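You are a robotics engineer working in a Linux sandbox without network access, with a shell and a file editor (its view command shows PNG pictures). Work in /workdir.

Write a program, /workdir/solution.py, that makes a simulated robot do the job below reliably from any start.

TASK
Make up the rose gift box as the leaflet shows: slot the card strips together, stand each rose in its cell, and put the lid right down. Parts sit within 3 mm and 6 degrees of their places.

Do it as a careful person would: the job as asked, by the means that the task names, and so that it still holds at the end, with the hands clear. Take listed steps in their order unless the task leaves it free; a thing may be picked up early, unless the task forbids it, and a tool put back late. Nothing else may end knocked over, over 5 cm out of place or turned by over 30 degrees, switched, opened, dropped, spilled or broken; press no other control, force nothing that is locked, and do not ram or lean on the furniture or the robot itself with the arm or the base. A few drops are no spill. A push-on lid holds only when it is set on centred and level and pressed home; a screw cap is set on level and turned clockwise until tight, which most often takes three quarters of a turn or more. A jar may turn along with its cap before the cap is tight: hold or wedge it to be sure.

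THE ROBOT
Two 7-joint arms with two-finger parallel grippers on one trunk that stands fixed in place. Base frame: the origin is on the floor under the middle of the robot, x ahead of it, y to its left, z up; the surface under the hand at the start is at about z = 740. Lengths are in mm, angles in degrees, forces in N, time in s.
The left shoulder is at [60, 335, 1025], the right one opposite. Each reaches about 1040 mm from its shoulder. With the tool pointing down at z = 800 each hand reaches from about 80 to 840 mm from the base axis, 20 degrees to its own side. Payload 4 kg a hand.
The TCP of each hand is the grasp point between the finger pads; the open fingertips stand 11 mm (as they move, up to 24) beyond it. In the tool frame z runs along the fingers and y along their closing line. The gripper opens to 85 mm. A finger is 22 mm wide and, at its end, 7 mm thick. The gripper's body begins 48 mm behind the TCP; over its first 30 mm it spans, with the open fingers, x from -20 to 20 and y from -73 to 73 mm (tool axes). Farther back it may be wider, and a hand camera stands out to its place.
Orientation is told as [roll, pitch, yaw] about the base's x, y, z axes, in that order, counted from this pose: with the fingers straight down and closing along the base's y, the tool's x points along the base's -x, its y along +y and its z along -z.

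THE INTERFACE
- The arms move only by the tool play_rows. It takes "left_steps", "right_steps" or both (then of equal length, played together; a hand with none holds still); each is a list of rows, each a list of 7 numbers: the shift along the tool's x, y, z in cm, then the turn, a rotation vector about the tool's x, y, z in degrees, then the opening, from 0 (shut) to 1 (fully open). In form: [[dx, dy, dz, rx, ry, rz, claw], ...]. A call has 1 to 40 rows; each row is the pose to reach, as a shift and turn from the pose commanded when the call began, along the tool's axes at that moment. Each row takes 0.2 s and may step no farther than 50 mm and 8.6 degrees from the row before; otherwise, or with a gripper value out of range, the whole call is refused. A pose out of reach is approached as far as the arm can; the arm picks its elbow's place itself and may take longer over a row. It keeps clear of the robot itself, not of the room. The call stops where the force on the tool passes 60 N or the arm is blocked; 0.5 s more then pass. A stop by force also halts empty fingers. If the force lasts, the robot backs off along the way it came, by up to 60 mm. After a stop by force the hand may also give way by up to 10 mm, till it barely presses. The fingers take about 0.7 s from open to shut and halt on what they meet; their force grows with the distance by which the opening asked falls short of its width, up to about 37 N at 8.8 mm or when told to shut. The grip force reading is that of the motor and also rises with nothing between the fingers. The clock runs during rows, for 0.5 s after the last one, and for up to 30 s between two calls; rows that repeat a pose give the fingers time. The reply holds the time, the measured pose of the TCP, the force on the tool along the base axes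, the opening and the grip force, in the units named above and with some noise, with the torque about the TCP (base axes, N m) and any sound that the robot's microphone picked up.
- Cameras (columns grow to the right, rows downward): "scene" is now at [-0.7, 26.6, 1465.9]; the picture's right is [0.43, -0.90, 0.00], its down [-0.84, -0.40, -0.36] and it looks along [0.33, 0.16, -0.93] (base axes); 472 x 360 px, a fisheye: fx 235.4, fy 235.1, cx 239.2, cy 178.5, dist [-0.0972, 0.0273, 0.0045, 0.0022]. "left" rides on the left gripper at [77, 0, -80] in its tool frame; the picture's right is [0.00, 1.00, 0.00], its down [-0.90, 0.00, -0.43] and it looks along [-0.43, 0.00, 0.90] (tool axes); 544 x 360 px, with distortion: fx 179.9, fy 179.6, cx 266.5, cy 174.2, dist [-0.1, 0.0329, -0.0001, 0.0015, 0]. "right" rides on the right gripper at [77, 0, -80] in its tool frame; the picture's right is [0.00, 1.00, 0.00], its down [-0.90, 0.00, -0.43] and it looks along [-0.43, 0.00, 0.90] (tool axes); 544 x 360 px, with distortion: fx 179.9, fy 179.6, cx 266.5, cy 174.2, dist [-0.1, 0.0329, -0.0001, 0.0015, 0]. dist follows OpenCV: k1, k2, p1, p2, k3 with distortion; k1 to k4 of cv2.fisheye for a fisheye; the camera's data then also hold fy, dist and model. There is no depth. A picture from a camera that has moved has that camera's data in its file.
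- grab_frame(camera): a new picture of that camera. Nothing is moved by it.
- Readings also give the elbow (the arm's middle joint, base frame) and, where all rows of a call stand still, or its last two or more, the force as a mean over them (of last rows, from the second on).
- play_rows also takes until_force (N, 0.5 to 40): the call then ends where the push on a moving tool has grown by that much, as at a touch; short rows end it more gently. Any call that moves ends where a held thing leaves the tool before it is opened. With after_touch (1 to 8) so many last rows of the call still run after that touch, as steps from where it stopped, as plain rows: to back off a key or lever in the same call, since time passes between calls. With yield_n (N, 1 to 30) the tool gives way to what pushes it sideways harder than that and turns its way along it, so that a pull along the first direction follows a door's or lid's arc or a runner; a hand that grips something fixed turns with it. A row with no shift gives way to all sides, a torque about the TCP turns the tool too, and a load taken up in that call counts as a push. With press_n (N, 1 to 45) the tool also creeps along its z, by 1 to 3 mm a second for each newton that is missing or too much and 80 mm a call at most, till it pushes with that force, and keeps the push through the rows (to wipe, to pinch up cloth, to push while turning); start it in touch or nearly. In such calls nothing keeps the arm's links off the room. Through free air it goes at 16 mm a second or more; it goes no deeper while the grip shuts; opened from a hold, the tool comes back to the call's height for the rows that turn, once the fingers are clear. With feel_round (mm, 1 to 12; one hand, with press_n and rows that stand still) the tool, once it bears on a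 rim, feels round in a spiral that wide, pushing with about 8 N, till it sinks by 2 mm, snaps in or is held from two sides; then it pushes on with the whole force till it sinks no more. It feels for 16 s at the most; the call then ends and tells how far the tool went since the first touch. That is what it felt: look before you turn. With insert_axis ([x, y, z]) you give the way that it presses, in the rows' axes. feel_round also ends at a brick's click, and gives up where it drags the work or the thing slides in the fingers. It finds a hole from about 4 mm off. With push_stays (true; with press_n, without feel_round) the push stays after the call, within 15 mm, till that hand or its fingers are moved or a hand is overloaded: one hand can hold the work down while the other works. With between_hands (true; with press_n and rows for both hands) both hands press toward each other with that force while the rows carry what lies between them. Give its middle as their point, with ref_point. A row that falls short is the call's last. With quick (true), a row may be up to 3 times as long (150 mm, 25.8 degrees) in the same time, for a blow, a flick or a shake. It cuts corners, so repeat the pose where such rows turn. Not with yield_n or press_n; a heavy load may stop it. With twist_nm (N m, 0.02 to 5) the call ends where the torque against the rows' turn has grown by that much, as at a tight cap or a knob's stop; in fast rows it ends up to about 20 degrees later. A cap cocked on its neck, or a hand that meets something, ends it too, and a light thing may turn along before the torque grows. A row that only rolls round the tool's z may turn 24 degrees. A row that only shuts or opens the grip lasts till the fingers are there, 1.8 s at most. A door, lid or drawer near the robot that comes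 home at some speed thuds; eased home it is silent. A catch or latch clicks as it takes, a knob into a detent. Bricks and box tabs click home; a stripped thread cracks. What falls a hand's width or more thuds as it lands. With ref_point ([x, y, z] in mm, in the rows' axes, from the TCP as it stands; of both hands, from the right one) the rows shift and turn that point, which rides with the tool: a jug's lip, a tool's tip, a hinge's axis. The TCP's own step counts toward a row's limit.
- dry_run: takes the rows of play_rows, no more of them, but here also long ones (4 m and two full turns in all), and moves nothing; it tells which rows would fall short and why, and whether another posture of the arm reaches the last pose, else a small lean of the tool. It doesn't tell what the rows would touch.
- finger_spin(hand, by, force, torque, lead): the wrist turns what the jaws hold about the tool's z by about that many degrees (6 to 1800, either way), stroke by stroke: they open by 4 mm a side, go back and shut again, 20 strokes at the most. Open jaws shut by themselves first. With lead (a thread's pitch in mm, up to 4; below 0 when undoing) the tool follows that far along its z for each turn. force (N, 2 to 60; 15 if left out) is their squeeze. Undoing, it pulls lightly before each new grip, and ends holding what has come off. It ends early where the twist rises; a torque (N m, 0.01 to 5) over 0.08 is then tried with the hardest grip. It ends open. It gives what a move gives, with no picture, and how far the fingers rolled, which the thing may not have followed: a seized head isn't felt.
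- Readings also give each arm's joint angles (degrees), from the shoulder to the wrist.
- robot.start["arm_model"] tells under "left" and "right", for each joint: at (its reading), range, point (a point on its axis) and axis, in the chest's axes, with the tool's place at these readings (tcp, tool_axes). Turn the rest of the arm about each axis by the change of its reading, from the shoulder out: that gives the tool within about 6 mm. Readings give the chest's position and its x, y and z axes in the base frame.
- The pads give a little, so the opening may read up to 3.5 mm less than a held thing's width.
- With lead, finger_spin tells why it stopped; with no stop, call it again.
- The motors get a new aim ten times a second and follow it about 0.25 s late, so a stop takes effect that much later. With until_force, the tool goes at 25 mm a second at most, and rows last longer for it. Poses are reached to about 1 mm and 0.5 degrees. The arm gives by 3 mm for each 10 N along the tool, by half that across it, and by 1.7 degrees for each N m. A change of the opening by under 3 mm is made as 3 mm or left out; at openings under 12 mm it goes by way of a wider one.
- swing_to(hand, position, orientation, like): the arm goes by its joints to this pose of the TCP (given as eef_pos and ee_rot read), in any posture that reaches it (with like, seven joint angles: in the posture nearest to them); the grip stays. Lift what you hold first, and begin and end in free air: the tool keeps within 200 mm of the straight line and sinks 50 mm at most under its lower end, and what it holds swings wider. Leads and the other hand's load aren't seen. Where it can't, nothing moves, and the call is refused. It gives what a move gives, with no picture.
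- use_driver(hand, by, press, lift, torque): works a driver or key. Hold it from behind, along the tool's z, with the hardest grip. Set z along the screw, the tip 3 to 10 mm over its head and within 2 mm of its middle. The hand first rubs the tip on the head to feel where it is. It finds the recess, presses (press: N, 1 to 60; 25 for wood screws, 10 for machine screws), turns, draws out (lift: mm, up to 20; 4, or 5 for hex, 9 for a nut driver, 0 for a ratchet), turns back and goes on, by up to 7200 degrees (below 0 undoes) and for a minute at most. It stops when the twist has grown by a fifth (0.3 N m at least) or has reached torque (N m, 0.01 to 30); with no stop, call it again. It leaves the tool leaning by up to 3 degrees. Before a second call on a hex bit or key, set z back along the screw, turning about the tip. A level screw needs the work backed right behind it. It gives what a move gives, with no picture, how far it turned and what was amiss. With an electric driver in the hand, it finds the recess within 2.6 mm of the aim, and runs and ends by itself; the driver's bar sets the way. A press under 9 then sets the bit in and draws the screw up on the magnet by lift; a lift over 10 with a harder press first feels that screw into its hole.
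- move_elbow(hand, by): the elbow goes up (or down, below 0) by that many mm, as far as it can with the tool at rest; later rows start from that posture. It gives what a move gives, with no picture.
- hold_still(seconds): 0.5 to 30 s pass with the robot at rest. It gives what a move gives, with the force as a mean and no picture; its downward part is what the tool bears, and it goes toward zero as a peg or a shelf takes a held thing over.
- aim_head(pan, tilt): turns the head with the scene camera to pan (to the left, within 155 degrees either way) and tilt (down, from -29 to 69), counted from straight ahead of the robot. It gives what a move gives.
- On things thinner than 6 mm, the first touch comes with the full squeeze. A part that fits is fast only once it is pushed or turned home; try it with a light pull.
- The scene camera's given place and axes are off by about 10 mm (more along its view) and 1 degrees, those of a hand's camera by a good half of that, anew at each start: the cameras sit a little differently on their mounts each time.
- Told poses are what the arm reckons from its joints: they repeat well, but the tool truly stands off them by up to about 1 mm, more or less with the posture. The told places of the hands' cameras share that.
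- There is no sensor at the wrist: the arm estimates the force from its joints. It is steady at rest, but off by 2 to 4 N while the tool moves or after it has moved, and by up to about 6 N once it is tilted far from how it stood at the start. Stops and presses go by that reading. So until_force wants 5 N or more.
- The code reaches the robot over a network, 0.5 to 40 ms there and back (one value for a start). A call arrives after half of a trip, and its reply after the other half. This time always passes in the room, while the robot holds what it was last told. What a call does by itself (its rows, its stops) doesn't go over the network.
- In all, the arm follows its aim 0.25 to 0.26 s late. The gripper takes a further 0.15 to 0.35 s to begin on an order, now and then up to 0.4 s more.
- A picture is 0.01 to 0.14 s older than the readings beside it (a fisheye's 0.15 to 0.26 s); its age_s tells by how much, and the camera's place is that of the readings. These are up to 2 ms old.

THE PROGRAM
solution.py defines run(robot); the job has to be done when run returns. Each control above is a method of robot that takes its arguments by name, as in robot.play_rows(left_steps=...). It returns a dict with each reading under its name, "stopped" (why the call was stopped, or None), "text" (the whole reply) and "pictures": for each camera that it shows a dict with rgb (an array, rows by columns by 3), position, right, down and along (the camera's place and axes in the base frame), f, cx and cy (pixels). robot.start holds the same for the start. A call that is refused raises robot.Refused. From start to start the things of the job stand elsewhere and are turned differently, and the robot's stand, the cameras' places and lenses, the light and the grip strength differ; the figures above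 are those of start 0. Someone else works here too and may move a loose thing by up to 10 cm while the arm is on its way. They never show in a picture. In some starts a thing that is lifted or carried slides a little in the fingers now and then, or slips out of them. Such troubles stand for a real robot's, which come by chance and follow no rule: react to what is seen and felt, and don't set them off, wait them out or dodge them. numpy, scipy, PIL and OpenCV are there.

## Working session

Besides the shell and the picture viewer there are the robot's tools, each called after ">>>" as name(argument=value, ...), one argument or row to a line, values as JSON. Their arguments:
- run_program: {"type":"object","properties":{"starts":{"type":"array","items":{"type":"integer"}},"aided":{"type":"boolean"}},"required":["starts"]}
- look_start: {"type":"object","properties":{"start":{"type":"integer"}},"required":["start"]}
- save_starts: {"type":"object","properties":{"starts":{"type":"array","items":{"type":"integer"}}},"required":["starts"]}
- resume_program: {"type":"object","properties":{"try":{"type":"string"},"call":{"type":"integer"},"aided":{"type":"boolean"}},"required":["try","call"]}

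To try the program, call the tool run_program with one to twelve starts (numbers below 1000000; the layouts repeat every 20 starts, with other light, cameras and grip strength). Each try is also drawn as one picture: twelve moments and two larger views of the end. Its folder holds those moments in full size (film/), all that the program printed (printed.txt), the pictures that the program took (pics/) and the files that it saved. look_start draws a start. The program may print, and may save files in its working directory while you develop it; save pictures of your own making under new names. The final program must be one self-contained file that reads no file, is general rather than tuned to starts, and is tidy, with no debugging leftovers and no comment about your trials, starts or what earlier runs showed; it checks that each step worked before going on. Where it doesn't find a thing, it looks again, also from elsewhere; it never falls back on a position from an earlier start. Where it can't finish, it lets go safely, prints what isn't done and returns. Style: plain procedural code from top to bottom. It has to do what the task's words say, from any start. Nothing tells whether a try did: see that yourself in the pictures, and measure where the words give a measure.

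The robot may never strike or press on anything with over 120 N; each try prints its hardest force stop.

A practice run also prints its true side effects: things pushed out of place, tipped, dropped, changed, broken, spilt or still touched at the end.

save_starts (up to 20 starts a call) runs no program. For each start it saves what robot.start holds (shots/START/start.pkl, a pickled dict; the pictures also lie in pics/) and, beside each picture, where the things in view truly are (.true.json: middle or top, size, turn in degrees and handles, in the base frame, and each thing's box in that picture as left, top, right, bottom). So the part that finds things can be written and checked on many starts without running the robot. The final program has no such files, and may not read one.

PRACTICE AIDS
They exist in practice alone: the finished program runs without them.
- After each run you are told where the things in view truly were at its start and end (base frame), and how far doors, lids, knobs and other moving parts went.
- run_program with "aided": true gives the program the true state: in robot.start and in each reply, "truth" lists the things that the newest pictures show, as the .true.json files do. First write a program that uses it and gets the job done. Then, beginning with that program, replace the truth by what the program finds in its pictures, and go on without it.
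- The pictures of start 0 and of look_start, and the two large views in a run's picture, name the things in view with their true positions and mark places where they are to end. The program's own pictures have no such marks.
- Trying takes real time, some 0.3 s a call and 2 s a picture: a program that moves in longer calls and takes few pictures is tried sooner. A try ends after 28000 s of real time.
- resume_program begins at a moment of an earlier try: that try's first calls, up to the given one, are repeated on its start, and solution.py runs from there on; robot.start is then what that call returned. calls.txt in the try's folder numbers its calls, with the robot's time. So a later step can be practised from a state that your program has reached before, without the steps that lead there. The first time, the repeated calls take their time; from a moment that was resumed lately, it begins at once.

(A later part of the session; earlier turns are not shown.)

View /tmp/left.png

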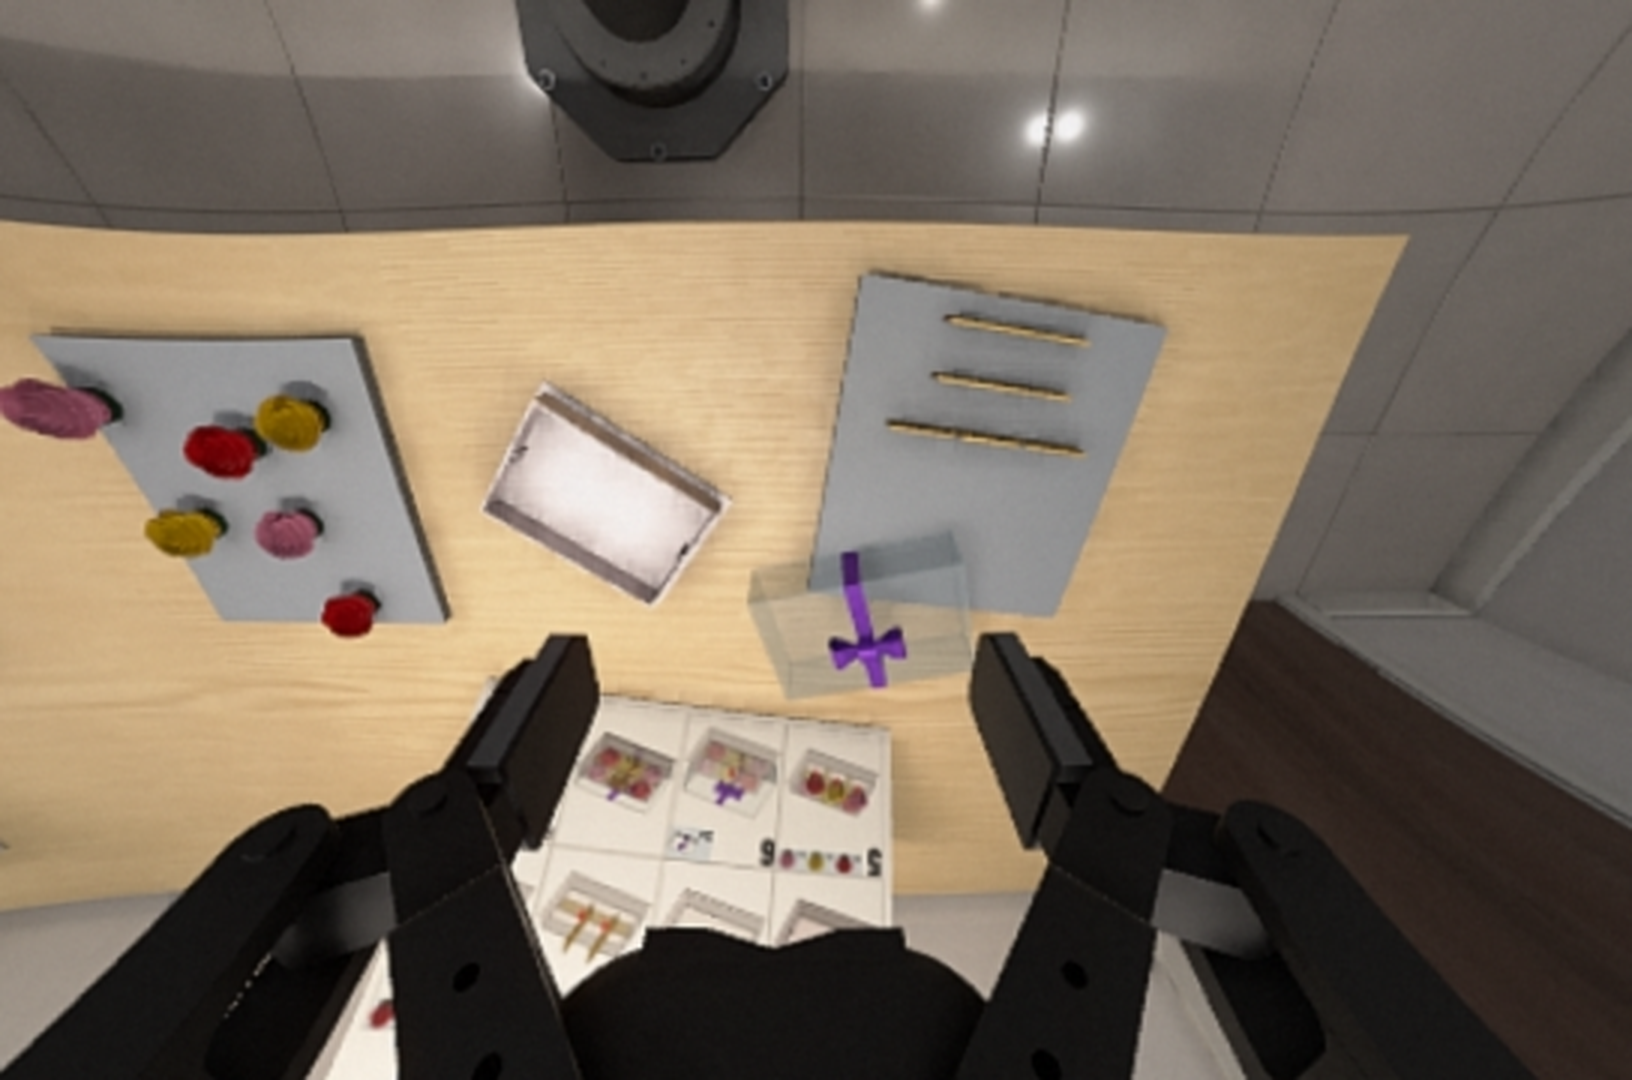

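```bash
cd /workdir; python3 -c "
from PIL import Image, ImageDraw
for c in ['scene']:
  for part in range(2):
    W,H=Image.open(f'shots/0/pics/000_{c}.png').size
    M=Image.new('RGB',(W*4,H*3))
    for i in range(10):
        s=part*10+i
        im=Image.open(f'shots/{s}/pics/000_{c}.png').convert('RGB'); ImageDraw.Draw(im).text((5,5),str(s),fill='yellow')
        M.paste(im,((i%4)*W,(i//4)*H))
    M.save(f'/tmp/m_{c}{part}.png')
"
python3 -c "
import json,glob
for s in range(20):
    T={}
    seen=[]
    for c in ['scene','left','right']:
        for t in json.load(open(f'shots/{s}/pics/000_{c}.true.json'))['things']:
            k=(t['name'],tuple(t['centre']))
            if k not in T: T[k]=t
    print('--- start',s)
    for k,t in T.items(): print('  ',t['name'],t['centre'],t['size'],t['yaw'],t['tilt'],t['foot_top_z'],{a:b for a,b in t.items() if a not in ('name','centre','size','yaw','tilt','foot_top_z','box')})
"
```

```text
--- start 0
   gift tray [587.0, 79.0, 755.0] [174.0, 122.0, 30.0] 54.0 0 [740.0, 770.0] {}
   long card strip [529.0, 383.0, 757.0] [155.0, 2.0, 26.0] -98.0 0 [744.0, 770.0] {}
   short card strip [489.0, 388.0, 757.0] [102.0, 2.0, 26.0] -98.0 0 [744.0, 770.0] {}
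   short card strip [450.0, 393.0, 757.0] [102.0, 2.0, 26.0] -98.0 0 [744.0, 770.0] {}
   rolled rose [684.0, -165.0, 774.0] [41.0, 41.0, 40.0] -16.0 0 [754.0, 794.0] {}
   rolled rose [508.0, -145.0, 774.0] [41.0, 41.0, 40.0] -88.0 0 [754.0, 794.0] {}
   rolled rose [602.0, -189.0, 774.0] [41.0, 41.0, 40.0] -179.0 0 [754.0, 794.0] {}
   rolled rose [499.0, -309.0, 774.0] [41.0, 41.0, 40.0] 21.0 0 [754.0, 794.0] {}
   rolled rose [601.0, -278.0, 774.0] [41.0, 41.0, 40.0] -122.0 0 [754.0, 794.0] {}
   rolled rose [530.0, -210.0, 774.0] [41.0, 41.0, 40.0] -90.0 0 [754.0, 794.0] {}
   clear lid [687.0, 295.0, 786.0] [170.0, 118.0, 70.0] 105.0 6 [740.0, 832.0] {}
   card strip board [559.0, 379.0, 747.0] [230.0, 260.0, 14.0] -98.0 0 [740.0, 754.0] {}
   gift rose board [580.0, -210.0, 747.0] [230.0, 260.0, 14.0] -90.0 0 [740.0, 754.0] {}
--- start 1
   gift tray [648.0, 108.0, 755.0] [174.0, 122.0, 30.0] 61.0 0 [740.0, 770.0] {}
   long card strip [566.0, 391.0, 757.0] [155.0, 2.0, 26.0] -94.0 0 [744.0, 770.0] {}
   short card strip [527.0, 394.0, 757.0] [102.0, 2.0, 26.0] -94.0 0 [744.0, 770.0] {}
   short card strip [487.0, 396.0, 757.0] [102.0, 2.0, 26.0] -94.0 0 [744.0, 770.0] {}
   rolled rose [830.0, -67.0, 763.0] [41.0, 41.0, 40.0] -62.0 134 [734.0, 792.0] {}
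   rolled rose [586.0, -77.0, 774.0] [41.0, 41.0, 40.0] 54.0 0 [754.0, 794.0] {}
   rolled rose [666.0, -180.0, 774.0] [41.0, 41.0, 40.0] -88.0 0 [754.0, 794.0] {}
   rolled rose [553.0, -297.0, 774.0] [41.0, 41.0, 40.0] 21.0 0 [754.0, 794.0] {}
   rolled rose [664.0, -363.0, 760.0] [41.0, 41.0, 40.0] 110.0 0 [740.0, 780.0] {}
   rolled rose [581.0, -206.0, 774.0] [41.0, 41.0, 40.0] -53.0 0 [754.0, 794.0] {}
   clear lid [710.0, 358.0, 789.0] [170.0, 118.0, 70.0] 16.0 0 [754.0, 824.0] {}
   gift rose board [616.0, -182.0, 747.0] [230.0, 260.0, 14.0] -88.0 0 [740.0, 754.0] {}
   card strip board [596.0, 389.0, 747.0] [230.0, 260.0, 14.0] -94.0 0 [740.0, 754.0] {}
--- start 2
   gift tray [570.0, 1.0, 755.0] [174.0, 122.0, 30.0] -176.0 0 [740.0, 770.0] {}
   long card strip [478.0, 252.0, 757.0] [155.0, 2.0, 26.0] -90.0 0 [744.0, 770.0] {}
   short card strip [438.0, 252.0, 757.0] [102.0, 2.0, 26.0] -90.0 0 [744.0, 770.0] {}
   short card strip [398.0, 252.0, 757.0] [102.0, 2.0, 26.0] -90.0 0 [744.0, 770.0] {}
   rolled rose [632.0, -140.0, 760.0] [41.0, 41.0, 40.0] 99.0 180 [740.0, 780.0] {}
   rolled rose [530.0, -245.0, 774.0] [41.0, 41.0, 40.0] -7.0 0 [754.0, 794.0] {}
   rolled rose [551.0, -339.0, 774.0] [41.0, 41.0, 40.0] -13.0 0 [754.0, 794.0] {}
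   rolled rose [442.0, -477.0, 760.0] [41.0, 41.0, 40.0] -58.0 180 [740.0, 780.0] {}
   rolled rose [646.0, -449.0, 760.0] [41.0, 41.0, 40.0] 55.0 67 [725.0, 795.0] {}
   rolled rose [477.0, -301.0, 774.0] [41.0, 41.0, 40.0] -103.0 0 [754.0, 794.0] {}
   clear lid [654.0, 191.0, 785.0] [170.0, 118.0, 70.0] 97.0 7 [740.0, 830.0] {}
   card strip board [508.0, 252.0, 747.0] [230.0, 260.0, 14.0] -90.0 0 [740.0, 754.0] {}
   gift rose board [525.0, -312.0, 747.0] [230.0, 260.0, 14.0] -103.0 0 [740.0, 754.0] {}
   gift box leaflet [862.0, -2.0, 873.0] [420.0, 193.0, 265.0] -82.0 0 [740.0, 1005.0] {}
--- start 3
   gift tray [611.0, 81.0, 755.0] [174.0, 122.0, 30.0] 120.0 0 [740.0, 770.0] {}
   long card strip [490.0, 382.0, 757.0] [155.0, 2.0, 26.0] -69.0 0 [744.0, 770.0] {}
   short card strip [452.0, 368.0, 757.0] [102.0, 2.0, 26.0] -69.0 0 [744.0, 770.0] {}
   short card strip [415.0, 354.0, 757.0] [102.0, 2.0, 26.0] -69.0 0 [744.0, 770.0] {}
   rolled rose [703.0, -161.0, 760.0] [41.0, 41.0, 40.0] 128.0 65 [727.0, 793.0] {}
   rolled rose [523.0, -139.0, 774.0] [41.0, 41.0, 40.0] 128.0 0 [754.0, 794.0] {}
   rolled rose [561.0, -223.0, 774.0] [41.0, 41.0, 40.0] 5.0 0 [754.0, 794.0] {}
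   rolled rose [499.0, -426.0, 760.0] [41.0, 41.0, 40.0] 105.0 180 [740.0, 780.0] {}
   rolled rose [685.0, -287.0, 761.0] [41.0, 41.0, 40.0] 159.0 4 [739.0, 782.0] {}
   rolled rose [493.0, -229.0, 774.0] [41.0, 41.0, 40.0] -97.0 0 [754.0, 794.0] {}
   clear lid [645.0, 300.0, 784.0] [170.0, 118.0, 70.0] 21.0 7 [740.0, 829.0] {}
   gift rose board [543.0, -236.0, 747.0] [230.0, 260.0, 14.0] -97.0 0 [740.0, 754.0] {}
   card strip board [518.0, 393.0, 747.0] [230.0, 260.0, 14.0] -69.0 0 [740.0, 754.0] {}
   gift box leaflet [877.0, 9.0, 873.0] [420.0, 193.0, 265.0] -85.0 0 [740.0, 1005.0] {}
--- start 4
   gift tray [663.0, 151.0, 755.0] [174.0, 122.0, 30.0] -58.0 0 [740.0, 770.0] {}
   long card strip [545.0, 446.0, 757.0] [155.0, 2.0, 26.0] -109.0 0 [744.0, 770.0] {}
   short card strip [508.0, 459.0, 757.0] [102.0, 2.0, 26.0] -109.0 0 [744.0, 770.0] {}
   short card strip [470.0, 471.0, 757.0] [102.0, 2.0, 26.0] -109.0 0 [744.0, 770.0] {}
   rolled rose [740.0, -76.0, 760.0] [41.0, 41.0, 40.0] 70.0 64 [726.0, 794.0] {}
   rolled rose [602.0, 4.0, 760.0] [41.0, 41.0, 40.0] 175.0 1 [740.0, 781.0] {}
   rolled rose [620.0, -130.0, 774.0] [41.0, 41.0, 40.0] -92.0 0 [754.0, 794.0] {}
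   rolled rose [565.0, -317.0, 760.0] [41.0, 41.0, 40.0] -48.0 180 [740.0, 780.0] {}
   rolled rose [769.0, -177.0, 760.0] [41.0, 41.0, 40.0] 61.0 180 [740.0, 780.0] {}
   rolled rose [520.0, -127.0, 774.0] [41.0, 41.0, 40.0] -92.0 0 [754.0, 794.0] {}
   clear lid [715.0, 432.0, 785.0] [170.0, 118.0, 70.0] -96.0 9 [740.0, 830.0] {}
   gift rose board [570.0, -129.0, 747.0] [230.0, 260.0, 14.0] -92.0 0 [740.0, 754.0] {}
   card strip board [574.0, 436.0, 747.0] [230.0, 260.0, 14.0] -109.0 0 [740.0, 754.0] {}
--- start 5
   gift tray [485.0, -56.0, 755.0] [174.0, 122.0, 30.0] -179.0 0 [740.0, 770.0] {}
   long card strip [375.0, 234.0, 757.0] [155.0, 2.0, 26.0] -82.0 0 [744.0, 770.0] {}
   short card strip [335.0, 228.0, 757.0] [102.0, 2.0, 26.0] -82.0 0 [744.0, 770.0] {}
   short card strip [295.0, 222.0, 757.0] [102.0, 2.0, 26.0] -82.0 0 [744.0, 770.0] {}
   rolled rose [463.0, -134.0, 761.0] [41.0, 41.0, 40.0] 158.0 177 [739.0, 782.0] {}
   rolled rose [347.0, -147.0, 760.0] [41.0, 41.0, 40.0] -69.0 180 [740.0, 780.0] {}
   rolled rose [483.0, -355.0, 774.0] [41.0, 41.0, 40.0] 110.0 0 [754.0, 794.0] {}
   rolled rose [374.0, -412.0, 774.0] [41.0, 41.0, 40.0] 52.0 0 [754.0, 794.0] {}
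   rolled rose [560.0, -448.0, 760.0] [41.0, 41.0, 40.0] -172.0 66 [733.0, 787.0] {}
   rolled rose [390.0, -333.0, 774.0] [41.0, 41.0, 40.0] -83.0 0 [754.0, 794.0] {}
   clear lid [534.0, 208.0, 789.0] [170.0, 118.0, 70.0] 160.0 0 [754.0, 824.0] {}
   gift rose board [440.0, -327.0, 747.0] [230.0, 260.0, 14.0] -83.0 0 [740.0, 754.0] {}
   card strip board [404.0, 238.0, 747.0] [230.0, 260.0, 14.0] -82.0 0 [740.0, 754.0] {}
   gift box leaflet [758.0, -41.0, 873.0] [420.0, 193.0, 265.0] -91.0 0 [740.0, 1005.0] {}
--- start 6
   gift tray [472.0, 60.0, 755.0] [174.0, 122.0, 30.0] -116.0 0 [740.0, 770.0] {}
   long card strip [391.0, 334.0, 757.0] [155.0, 2.0, 26.0] -80.0 0 [744.0, 770.0] {}
   short card strip [352.0, 327.0, 757.0] [102.0, 2.0, 26.0] -80.0 0 [744.0, 770.0] {}
   short card strip [312.0, 321.0, 757.0] [102.0, 2.0, 26.0] -80.0 0 [744.0, 770.0] {}
   rolled rose [528.0, -153.0, 774.0] [41.0, 41.0, 40.0] -127.0 0 [754.0, 794.0] {}
   rolled rose [379.0, -171.0, 774.0] [41.0, 41.0, 40.0] 39.0 0 [754.0, 794.0] {}
   rolled rose [469.0, -286.0, 774.0] [41.0, 41.0, 40.0] 76.0 0 [754.0, 794.0] {}
   rolled rose [340.0, -432.0, 760.0] [41.0, 41.0, 40.0] -45.0 180 [740.0, 780.0] {}
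   rolled rose [523.0, -423.0, 760.0] [41.0, 41.0, 40.0] -143.0 0 [740.0, 780.0] {}
   rolled rose [378.0, -239.0, 774.0] [41.0, 41.0, 40.0] -107.0 0 [754.0, 794.0] {}
   clear lid [521.0, 375.0, 789.0] [170.0, 118.0, 70.0] 67.0 0 [754.0, 824.0] {}
   gift rose board [405.0, -250.0, 747.0] [230.0, 260.0, 14.0] -89.0 0 [740.0, 754.0] {}
   card strip board [421.0, 339.0, 747.0] [230.0, 260.0, 14.0] -80.0 0 [740.0, 754.0] {}
   gift box leaflet [757.0, 8.0, 873.0] [420.0, 193.0, 265.0] -86.0 0 [740.0, 1005.0] {}
--- start 7
   gift tray [607.0, 109.0, 755.0] [174.0, 122.0, 30.0] 101.0 0 [740.0, 770.0] {}
   long card strip [522.0, 369.0, 757.0] [155.0, 2.0, 26.0] -88.0 0 [744.0, 770.0] {}
   short card strip [482.0, 367.0, 757.0] [102.0, 2.0, 26.0] -88.0 0 [744.0, 770.0] {}
   short card strip [442.0, 366.0, 757.0] [102.0, 2.0, 26.0] -88.0 0 [744.0, 770.0] {}
   rolled rose [593.0, -77.0, 761.0] [41.0, 41.0, 40.0] -70.0 3 [739.0, 782.0] {}
   rolled rose [489.0, -148.0, 774.0] [41.0, 41.0, 40.0] 150.0 0 [754.0, 794.0] {}
   rolled rose [619.0, -254.0, 774.0] [41.0, 41.0, 40.0] -61.0 0 [754.0, 794.0] {}
   rolled rose [487.0, -358.0, 760.0] [41.0, 41.0, 40.0] -78.0 0 [740.0, 780.0] {}
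   rolled rose [687.0, -313.0, 774.0] [41.0, 41.0, 40.0] 72.0 0 [754.0, 794.0] {}
   rolled rose [568.0, -186.0, 774.0] [41.0, 41.0, 40.0] 176.0 0 [754.0, 794.0] {}
   clear lid [697.0, 331.0, 786.0] [170.0, 118.0, 70.0] -65.0 7 [740.0, 832.0] {}
   card strip board [552.0, 370.0, 747.0] [230.0, 260.0, 14.0] -88.0 0 [740.0, 754.0] {}
   gift rose board [580.0, -210.0, 747.0] [230.0, 260.0, 14.0] -90.0 0 [740.0, 754.0] {}
   gift box leaflet [903.0, 135.0, 873.0] [420.0, 193.0, 265.0] -87.0 0 [740.0, 1005.0] {}
--- start 8
   gift tray [555.0, 11.0, 755.0] [174.0, 122.0, 30.0] -168.0 0 [740.0, 770.0] {}
   long card strip [438.0, 292.0, 757.0] [155.0, 2.0, 26.0] -105.0 0 [744.0, 770.0] {}
   short card strip [400.0, 303.0, 757.0] [102.0, 2.0, 26.0] -105.0 0 [744.0, 770.0] {}
   short card strip [361.0, 313.0, 757.0] [102.0, 2.0, 26.0] -105.0 0 [744.0, 770.0] {}
   rolled rose [633.0, -223.0, 761.0] [41.0, 41.0, 40.0] 82.0 67 [731.0, 791.0] {}
   rolled rose [437.0, -165.0, 774.0] [41.0, 41.0, 40.0] -93.0 0 [754.0, 794.0] {}
   rolled rose [531.0, -224.0, 774.0] [41.0, 41.0, 40.0] -106.0 0 [754.0, 794.0] {}
   rolled rose [398.0, -427.0, 760.0] [41.0, 41.0, 40.0] -177.0 0 [740.0, 780.0] {}
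   rolled rose [565.0, -317.0, 774.0] [41.0, 41.0, 40.0] -156.0 0 [754.0, 794.0] {}
   rolled rose [433.0, -241.0, 774.0] [41.0, 41.0, 40.0] -93.0 0 [754.0, 794.0] {}
   clear lid [604.0, 309.0, 788.0] [170.0, 118.0, 70.0] 10.0 8 [740.0, 837.0] {}
   card strip board [467.0, 285.0, 747.0] [230.0, 260.0, 14.0] -105.0 0 [740.0, 754.0] {}
   gift rose board [483.0, -244.0, 747.0] [230.0, 260.0, 14.0] -93.0 0 [740.0, 754.0] {}
   gift box leaflet [868.0, -4.0, 873.0] [420.0, 193.0, 265.0] -85.0 0 [740.0, 1005.0] {}
--- start 9
   gift tray [635.0, -11.0, 755.0] [174.0, 122.0, 30.0] -81.0 0 [740.0, 770.0] {}
   long card strip [587.0, 281.0, 757.0] [155.0, 2.0, 26.0] -85.0 0 [744.0, 770.0] {}
   short card strip [548.0, 277.0, 757.0] [102.0, 2.0, 26.0] -85.0 0 [744.0, 770.0] {}
   short card strip [508.0, 273.0, 757.0] [102.0, 2.0, 26.0] -85.0 0 [744.0, 770.0] {}
   rolled rose [641.0, -227.0, 774.0] [41.0, 41.0, 40.0] -2.0 0 [754.0, 794.0] {}
   rolled rose [543.0, -186.0, 760.0] [41.0, 41.0, 40.0] -72.0 0 [740.0, 780.0] {}
   rolled rose [675.0, -309.0, 774.0] [41.0, 41.0, 40.0] -85.0 0 [754.0, 794.0] {}
   rolled rose [589.0, -412.0, 774.0] [41.0, 41.0, 40.0] 13.0 0 [754.0, 794.0] {}
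   rolled rose [682.0, -385.0, 774.0] [41.0, 41.0, 40.0] -85.0 0 [754.0, 794.0] {}
   rolled rose [576.0, -318.0, 774.0] [41.0, 41.0, 40.0] -85.0 0 [754.0, 794.0] {}
   clear lid [688.0, 358.0, 789.0] [170.0, 118.0, 70.0] 123.0 0 [754.0, 824.0] {}
   card strip board [617.0, 283.0, 747.0] [230.0, 260.0, 14.0] -85.0 0 [740.0, 754.0] {}
   gift rose board [626.0, -313.0, 747.0] [230.0, 260.0, 14.0] -85.0 0 [740.0, 754.0] {}
--- start 10
   gift tray [593.0, 21.0, 755.0] [174.0, 122.0, 30.0] 97.0 0 [740.0, 770.0] {}
   long card strip [553.0, 319.0, 757.0] [155.0, 2.0, 26.0] -88.0 0 [744.0, 770.0] {}
   short card strip [513.0, 317.0, 757.0] [102.0, 2.0, 26.0] -88.0 0 [744.0, 770.0] {}
   short card strip [473.0, 316.0, 757.0] [102.0, 2.0, 26.0] -88.0 0 [744.0, 770.0] {}
   rolled rose [615.0, -120.0, 760.0] [41.0, 41.0, 40.0] 79.0 0 [740.0, 780.0] {}
   rolled rose [512.0, -173.0, 774.0] [41.0, 41.0, 40.0] 175.0 0 [754.0, 794.0] {}
   rolled rose [643.0, -259.0, 774.0] [41.0, 41.0, 40.0] -91.0 0 [754.0, 794.0] {}
   rolled rose [553.0, -418.0, 760.0] [41.0, 41.0, 40.0] -124.0 0 [740.0, 780.0] {}
   rolled rose [643.0, -335.0, 774.0] [41.0, 41.0, 40.0] -91.0 0 [754.0, 794.0] {}
   rolled rose [566.0, -268.0, 774.0] [41.0, 41.0, 40.0] -90.0 0 [754.0, 794.0] {}
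   clear lid [717.0, 358.0, 786.0] [170.0, 118.0, 70.0] 76.0 7 [740.0, 833.0] {}
   gift rose board [593.0, -258.0, 747.0] [230.0, 260.0, 14.0] -91.0 0 [740.0, 754.0] {}
   card strip board [583.0, 320.0, 747.0] [230.0, 260.0, 14.0] -88.0 0 [740.0, 754.0] {}
--- start 11
   gift tray [626.0, 61.0, 755.0] [174.0, 122.0, 30.0] -136.0 0 [740.0, 770.0] {}
   long card strip [544.0, 381.0, 757.0] [155.0, 2.0, 26.0] -92.0 0 [744.0, 770.0] {}
   short card strip [504.0, 382.0, 757.0] [102.0, 2.0, 26.0] -92.0 0 [744.0, 770.0] {}
   short card strip [464.0, 383.0, 757.0] [102.0, 2.0, 26.0] -92.0 0 [744.0, 770.0] {}
   rolled rose [744.0, -154.0, 760.0] [41.0, 41.0, 40.0] 73.0 64 [733.0, 788.0] {}
   rolled rose [526.0, -50.0, 760.0] [41.0, 41.0, 40.0] 169.0 180 [740.0, 780.0] {}
   rolled rose [636.0, -237.0, 774.0] [41.0, 41.0, 40.0] -93.0 0 [754.0, 794.0] {}
   rolled rose [494.0, -342.0, 774.0] [41.0, 41.0, 40.0] -118.0 0 [754.0, 794.0] {}
   rolled rose [654.0, -443.0, 763.0] [41.0, 41.0, 40.0] -75.0 134 [728.0, 798.0] {}
   rolled rose [574.0, -227.0, 774.0] [41.0, 41.0, 40.0] -21.0 0 [754.0, 794.0] {}
   clear lid [703.0, 414.0, 789.0] [170.0, 118.0, 70.0] -17.0 0 [754.0, 824.0] {}
   gift rose board [586.0, -234.0, 747.0] [230.0, 260.0, 14.0] -93.0 0 [740.0, 754.0] {}
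   card strip board [574.0, 380.0, 747.0] [230.0, 260.0, 14.0] -92.0 0 [740.0, 754.0] {}
--- start 12
   gift tray [659.0, 11.0, 755.0] [174.0, 122.0, 30.0] 178.0 0 [740.0, 770.0] {}
   long card strip [542.0, 341.0, 757.0] [155.0, 2.0, 26.0] -90.0 0 [744.0, 770.0] {}
   short card strip [502.0, 341.0, 757.0] [102.0, 2.0, 26.0] -90.0 0 [744.0, 770.0] {}
   short card strip [462.0, 341.0, 757.0] [102.0, 2.0, 26.0] -90.0 0 [744.0, 770.0] {}
   rolled rose [653.0, -121.0, 774.0] [41.0, 41.0, 40.0] -22.0 0 [754.0, 794.0] {}
   rolled rose [539.0, -132.0, 774.0] [41.0, 41.0, 40.0] -80.0 0 [754.0, 794.0] {}
   rolled rose [594.0, -208.0, 774.0] [41.0, 41.0, 40.0] 82.0 0 [754.0, 794.0] {}
   rolled rose [556.0, -280.0, 774.0] [41.0, 41.0, 40.0] 20.0 0 [754.0, 794.0] {}
   rolled rose [653.0, -381.0, 760.0] [41.0, 41.0, 40.0] 161.0 0 [740.0, 780.0] {}
   rolled rose [520.0, -199.0, 774.0] [41.0, 41.0, 40.0] -98.0 0 [754.0, 794.0] {}
   clear lid [720.0, 392.0, 787.0] [170.0, 118.0, 70.0] -145.0 7 [740.0, 834.0] {}
   card strip board [572.0, 341.0, 747.0] [230.0, 260.0, 14.0] -90.0 0 [740.0, 754.0] {}
   gift rose board [569.0, -206.0, 747.0] [230.0, 260.0, 14.0] -98.0 0 [740.0, 754.0] {}
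--- start 13
   gift tray [450.0, -111.0, 755.0] [174.0, 122.0, 30.0] 18.0 0 [740.0, 770.0] {}
   long card strip [398.0, 210.0, 757.0] [155.0, 2.0, 26.0] -98.0 0 [744.0, 770.0] {}
   short card strip [359.0, 216.0, 757.0] [102.0, 2.0, 26.0] -98.0 0 [744.0, 770.0] {}
   short card strip [319.0, 221.0, 757.0] [102.0, 2.0, 26.0] -98.0 0 [744.0, 770.0] {}
   rolled rose [642.0, -331.0, 763.0] [41.0, 41.0, 40.0] -51.0 141 [729.0, 797.0] {}
   rolled rose [397.0, -291.0, 774.0] [41.0, 41.0, 40.0] 118.0 0 [754.0, 794.0] {}
   rolled rose [456.0, -390.0, 774.0] [41.0, 41.0, 40.0] -106.0 0 [754.0, 794.0] {}
   rolled rose [347.0, -505.0, 760.0] [41.0, 41.0, 40.0] 138.0 0 [740.0, 780.0] {}
   rolled rose [539.0, -454.0, 761.0] [41.0, 41.0, 40.0] 106.0 4 [739.0, 783.0] {}
   rolled rose [392.0, -381.0, 774.0] [41.0, 41.0, 40.0] -88.0 0 [754.0, 794.0] {}
   clear lid [565.0, 244.0, 786.0] [170.0, 118.0, 70.0] 147.0 6 [740.0, 831.0] {}
   gift rose board [408.0, -376.0, 747.0] [230.0, 260.0, 14.0] -106.0 0 [740.0, 754.0] {}
   card strip board [428.0, 206.0, 747.0] [230.0, 260.0, 14.0] -98.0 0 [740.0, 754.0] {}
   gift box leaflet [729.0, -126.0, 873.0] [420.0, 193.0, 265.0] -83.0 0 [740.0, 1005.0] {}
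--- start 14
   gift tray [516.0, 45.0, 755.0] [174.0, 122.0, 30.0] -160.0 0 [740.0, 770.0] {}
   long card strip [430.0, 351.0, 757.0] [155.0, 2.0, 26.0] -102.0 0 [744.0, 770.0] {}
   short card strip [391.0, 360.0, 757.0] [102.0, 2.0, 26.0] -102.0 0 [744.0, 770.0] {}
   short card strip [351.0, 368.0, 757.0] [102.0, 2.0, 26.0] -102.0 0 [744.0, 770.0] {}
   rolled rose [555.0, -105.0, 760.0] [41.0, 41.0, 40.0] -150.0 0 [740.0, 780.0] {}
   rolled rose [478.0, -166.0, 760.0] [41.0, 41.0, 40.0] -58.0 0 [740.0, 780.0] {}
   rolled rose [510.0, -320.0, 774.0] [41.0, 41.0, 40.0] 118.0 0 [754.0, 794.0] {}
   rolled rose [429.0, -382.0, 774.0] [41.0, 41.0, 40.0] 102.0 0 [754.0, 794.0] {}
   rolled rose [534.0, -456.0, 774.0] [41.0, 41.0, 40.0] 152.0 0 [754.0, 794.0] {}
   rolled rose [441.0, -302.0, 774.0] [41.0, 41.0, 40.0] -115.0 0 [754.0, 794.0] {}
   clear lid [583.0, 331.0, 789.0] [170.0, 118.0, 70.0] -22.0 0 [754.0, 824.0] {}
   gift rose board [487.0, -322.0, 747.0] [230.0, 260.0, 14.0] -115.0 0 [740.0, 754.0] {}
   card strip board [459.0, 345.0, 747.0] [230.0, 260.0, 14.0] -102.0 0 [740.0, 754.0] {}
   gift box leaflet [788.0, -23.0, 873.0] [420.0, 193.0, 265.0] -84.0 0 [740.0, 1005.0] {}
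--- start 15
   gift tray [514.0, 0.0, 755.0] [174.0, 122.0, 30.0] 58.0 0 [740.0, 770.0] {}
   long card strip [415.0, 270.0, 757.0] [155.0, 2.0, 26.0] -86.0 0 [744.0, 770.0] {}
   short card strip [375.0, 267.0, 757.0] [102.0, 2.0, 26.0] -86.0 0 [744.0, 770.0] {}
   short card strip [336.0, 264.0, 757.0] [102.0, 2.0, 26.0] -86.0 0 [744.0, 770.0] {}
   rolled rose [445.0, -100.0, 760.0] [41.0, 41.0, 40.0] 85.0 180 [740.0, 780.0] {}
   rolled rose [390.0, -76.0, 761.0] [41.0, 41.0, 40.0] -174.0 74 [729.0, 793.0] {}
   rolled rose [509.0, -284.0, 774.0] [41.0, 41.0, 40.0] -85.0 0 [754.0, 794.0] {}
   rolled rose [421.0, -462.0, 760.0] [41.0, 41.0, 40.0] 92.0 0 [740.0, 780.0] {}
   rolled rose [696.0, -363.0, 761.0] [41.0, 41.0, 40.0] 61.0 90 [732.0, 790.0] {}
   rolled rose [430.0, -283.0, 774.0] [41.0, 41.0, 40.0] -72.0 0 [754.0, 794.0] {}
   clear lid [555.0, 333.0, 789.0] [170.0, 118.0, 70.0] 144.0 0 [754.0, 824.0] {}
   card strip board [445.0, 272.0, 747.0] [230.0, 260.0, 14.0] -86.0 0 [740.0, 754.0] {}
   gift rose board [459.0, -289.0, 747.0] [230.0, 260.0, 14.0] -85.0 0 [740.0, 754.0] {}
   gift box leaflet [776.0, -33.0, 873.0] [420.0, 193.0, 265.0] -79.0 0 [740.0, 1005.0] {}
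--- start 16
   gift tray [508.0, 26.0, 755.0] [174.0, 122.0, 30.0] -4.0 0 [740.0, 770.0] {}
   long card strip [392.0, 277.0, 757.0] [155.0, 2.0, 26.0] -79.0 0 [744.0, 770.0] {}
   short card strip [352.0, 269.0, 757.0] [102.0, 2.0, 26.0] -79.0 0 [744.0, 770.0] {}
   short card strip [313.0, 261.0, 757.0] [102.0, 2.0, 26.0] -79.0 0 [744.0, 770.0] {}
   rolled rose [508.0, -54.0, 760.0] [41.0, 41.0, 40.0] 123.0 65 [725.0, 795.0] {}
   rolled rose [368.0, -107.0, 760.0] [41.0, 41.0, 40.0] -180.0 0 [740.0, 780.0] {}
   rolled rose [482.0, -269.0, 774.0] [41.0, 41.0, 40.0] -91.0 0 [754.0, 794.0] {}
   rolled rose [354.0, -347.0, 774.0] [41.0, 41.0, 40.0] -124.0 0 [754.0, 794.0] {}
   rolled rose [571.0, -332.0, 774.0] [41.0, 41.0, 40.0] 37.0 0 [754.0, 794.0] {}
   rolled rose [411.0, -274.0, 774.0] [41.0, 41.0, 40.0] -92.0 0 [754.0, 794.0] {}
   clear lid [494.0, 214.0, 789.0] [170.0, 118.0, 70.0] 91.0 0 [754.0, 824.0] {}
   gift rose board [461.0, -275.0, 747.0] [230.0, 260.0, 14.0] -92.0 0 [740.0, 754.0] {}
   card strip board [421.0, 283.0, 747.0] [230.0, 260.0, 14.0] -79.0 0 [740.0, 754.0] {}
   gift box leaflet [728.0, 69.0, 873.0] [420.0, 193.0, 265.0] -91.0 0 [740.0, 1005.0] {}
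--- start 17
   gift tray [531.0, -9.0, 755.0] [174.0, 122.0, 30.0] -108.0 0 [740.0, 770.0] {}
   long card strip [445.0, 271.0, 757.0] [155.0, 2.0, 26.0] -101.0 0 [744.0, 770.0] {}
   short card strip [406.0, 279.0, 757.0] [102.0, 2.0, 26.0] -101.0 0 [744.0, 770.0] {}
   short card strip [367.0, 287.0, 757.0] [102.0, 2.0, 26.0] -101.0 0 [744.0, 770.0] {}
   rolled rose [513.0, -234.0, 774.0] [41.0, 41.0, 40.0] 142.0 0 [754.0, 794.0] {}
   rolled rose [405.0, -215.0, 761.0] [41.0, 41.0, 40.0] 168.0 4 [739.0, 782.0] {}
   rolled rose [503.0, -354.0, 774.0] [41.0, 41.0, 40.0] 169.0 0 [754.0, 794.0] {}
   rolled rose [404.0, -538.0, 760.0] [41.0, 41.0, 40.0] -67.0 180 [740.0, 780.0] {}
   rolled rose [520.0, -415.0, 774.0] [41.0, 41.0, 40.0] -175.0 0 [754.0, 794.0] {}
   rolled rose [443.0, -346.0, 774.0] [41.0, 41.0, 40.0] -88.0 0 [754.0, 794.0] {}
   clear lid [590.0, 343.0, 786.0] [170.0, 118.0, 70.0] 16.0 6 [740.0, 832.0] {}
   card strip board [475.0, 265.0, 747.0] [230.0, 260.0, 14.0] -101.0 0 [740.0, 754.0] {}
   gift rose board [493.0, -345.0, 747.0] [230.0, 260.0, 14.0] -88.0 0 [740.0, 754.0] {}
   gift box leaflet [822.0, -47.0, 873.0] [420.0, 193.0, 265.0] -107.0 0 [740.0, 1005.0] {}
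--- start 18
   gift tray [629.0, -27.0, 755.0] [174.0, 122.0, 30.0] -155.0 0 [740.0, 770.0] {}
   long card strip [530.0, 273.0, 757.0] [155.0, 2.0, 26.0] -84.0 0 [744.0, 770.0] {}
   short card strip [490.0, 268.0, 757.0] [102.0, 2.0, 26.0] -84.0 0 [744.0, 770.0] {}
   short card strip [450.0, 264.0, 757.0] [102.0, 2.0, 26.0] -84.0 0 [744.0, 770.0] {}
   rolled rose [671.0, -229.0, 774.0] [41.0, 41.0, 40.0] 162.0 0 [754.0, 794.0] {}
   rolled rose [479.0, -246.0, 774.0] [41.0, 41.0, 40.0] -38.0 0 [754.0, 794.0] {}
   rolled rose [595.0, -306.0, 774.0] [41.0, 41.0, 40.0] -115.0 0 [754.0, 794.0] {}
   rolled rose [536.0, -406.0, 774.0] [41.0, 41.0, 40.0] 85.0 0 [754.0, 794.0] {}
   rolled rose [640.0, -429.0, 760.0] [41.0, 41.0, 40.0] 167.0 0 [740.0, 780.0] {}
   rolled rose [524.0, -332.0, 774.0] [41.0, 41.0, 40.0] -41.0 0 [754.0, 794.0] {}
   clear lid [679.0, 361.0, 785.0] [170.0, 118.0, 70.0] 95.0 7 [740.0, 830.0] {}
   gift rose board [552.0, -305.0, 747.0] [230.0, 260.0, 14.0] -82.0 0 [740.0, 754.0] {}
   card strip board [560.0, 276.0, 747.0] [230.0, 260.0, 14.0] -84.0 0 [740.0, 754.0] {}
--- start 19
   gift tray [450.0, 50.0, 755.0] [174.0, 122.0, 30.0] -157.0 0 [740.0, 770.0] {}
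   long card strip [438.0, 325.0, 757.0] [155.0, 2.0, 26.0] -93.0 0 [744.0, 770.0] {}
   short card strip [398.0, 327.0, 757.0] [102.0, 2.0, 26.0] -93.0 0 [744.0, 770.0] {}
   short card strip [358.0, 329.0, 757.0] [102.0, 2.0, 26.0] -93.0 0 [744.0, 770.0] {}
   rolled rose [627.0, -162.0, 760.0] [41.0, 41.0, 40.0] 117.0 1 [740.0, 781.0] {}
   rolled rose [450.0, -120.0, 760.0] [41.0, 41.0, 40.0] 16.0 0 [740.0, 780.0] {}
   rolled rose [489.0, -262.0, 774.0] [41.0, 41.0, 40.0] 44.0 0 [754.0, 794.0] {}
   rolled rose [445.0, -346.0, 774.0] [41.0, 41.0, 40.0] -12.0 0 [754.0, 794.0] {}
   rolled rose [592.0, -320.0, 774.0] [41.0, 41.0, 40.0] -38.0 0 [754.0, 794.0] {}
   rolled rose [425.0, -255.0, 774.0] [41.0, 41.0, 40.0] -92.0 0 [754.0, 794.0] {}
   clear lid [579.0, 375.0, 789.0] [170.0, 118.0, 70.0] -25.0 0 [754.0, 824.0] {}
   gift rose board [475.0, -256.0, 747.0] [230.0, 260.0, 14.0] -92.0 0 [740.0, 754.0] {}
   card strip board [468.0, 324.0, 747.0] [230.0, 260.0, 14.0] -93.0 0 [740.0, 754.0] {}
   gift box leaflet [818.0, 80.0, 873.0] [420.0, 193.0, 265.0] -88.0 0 [740.0, 1005.0] {}
```

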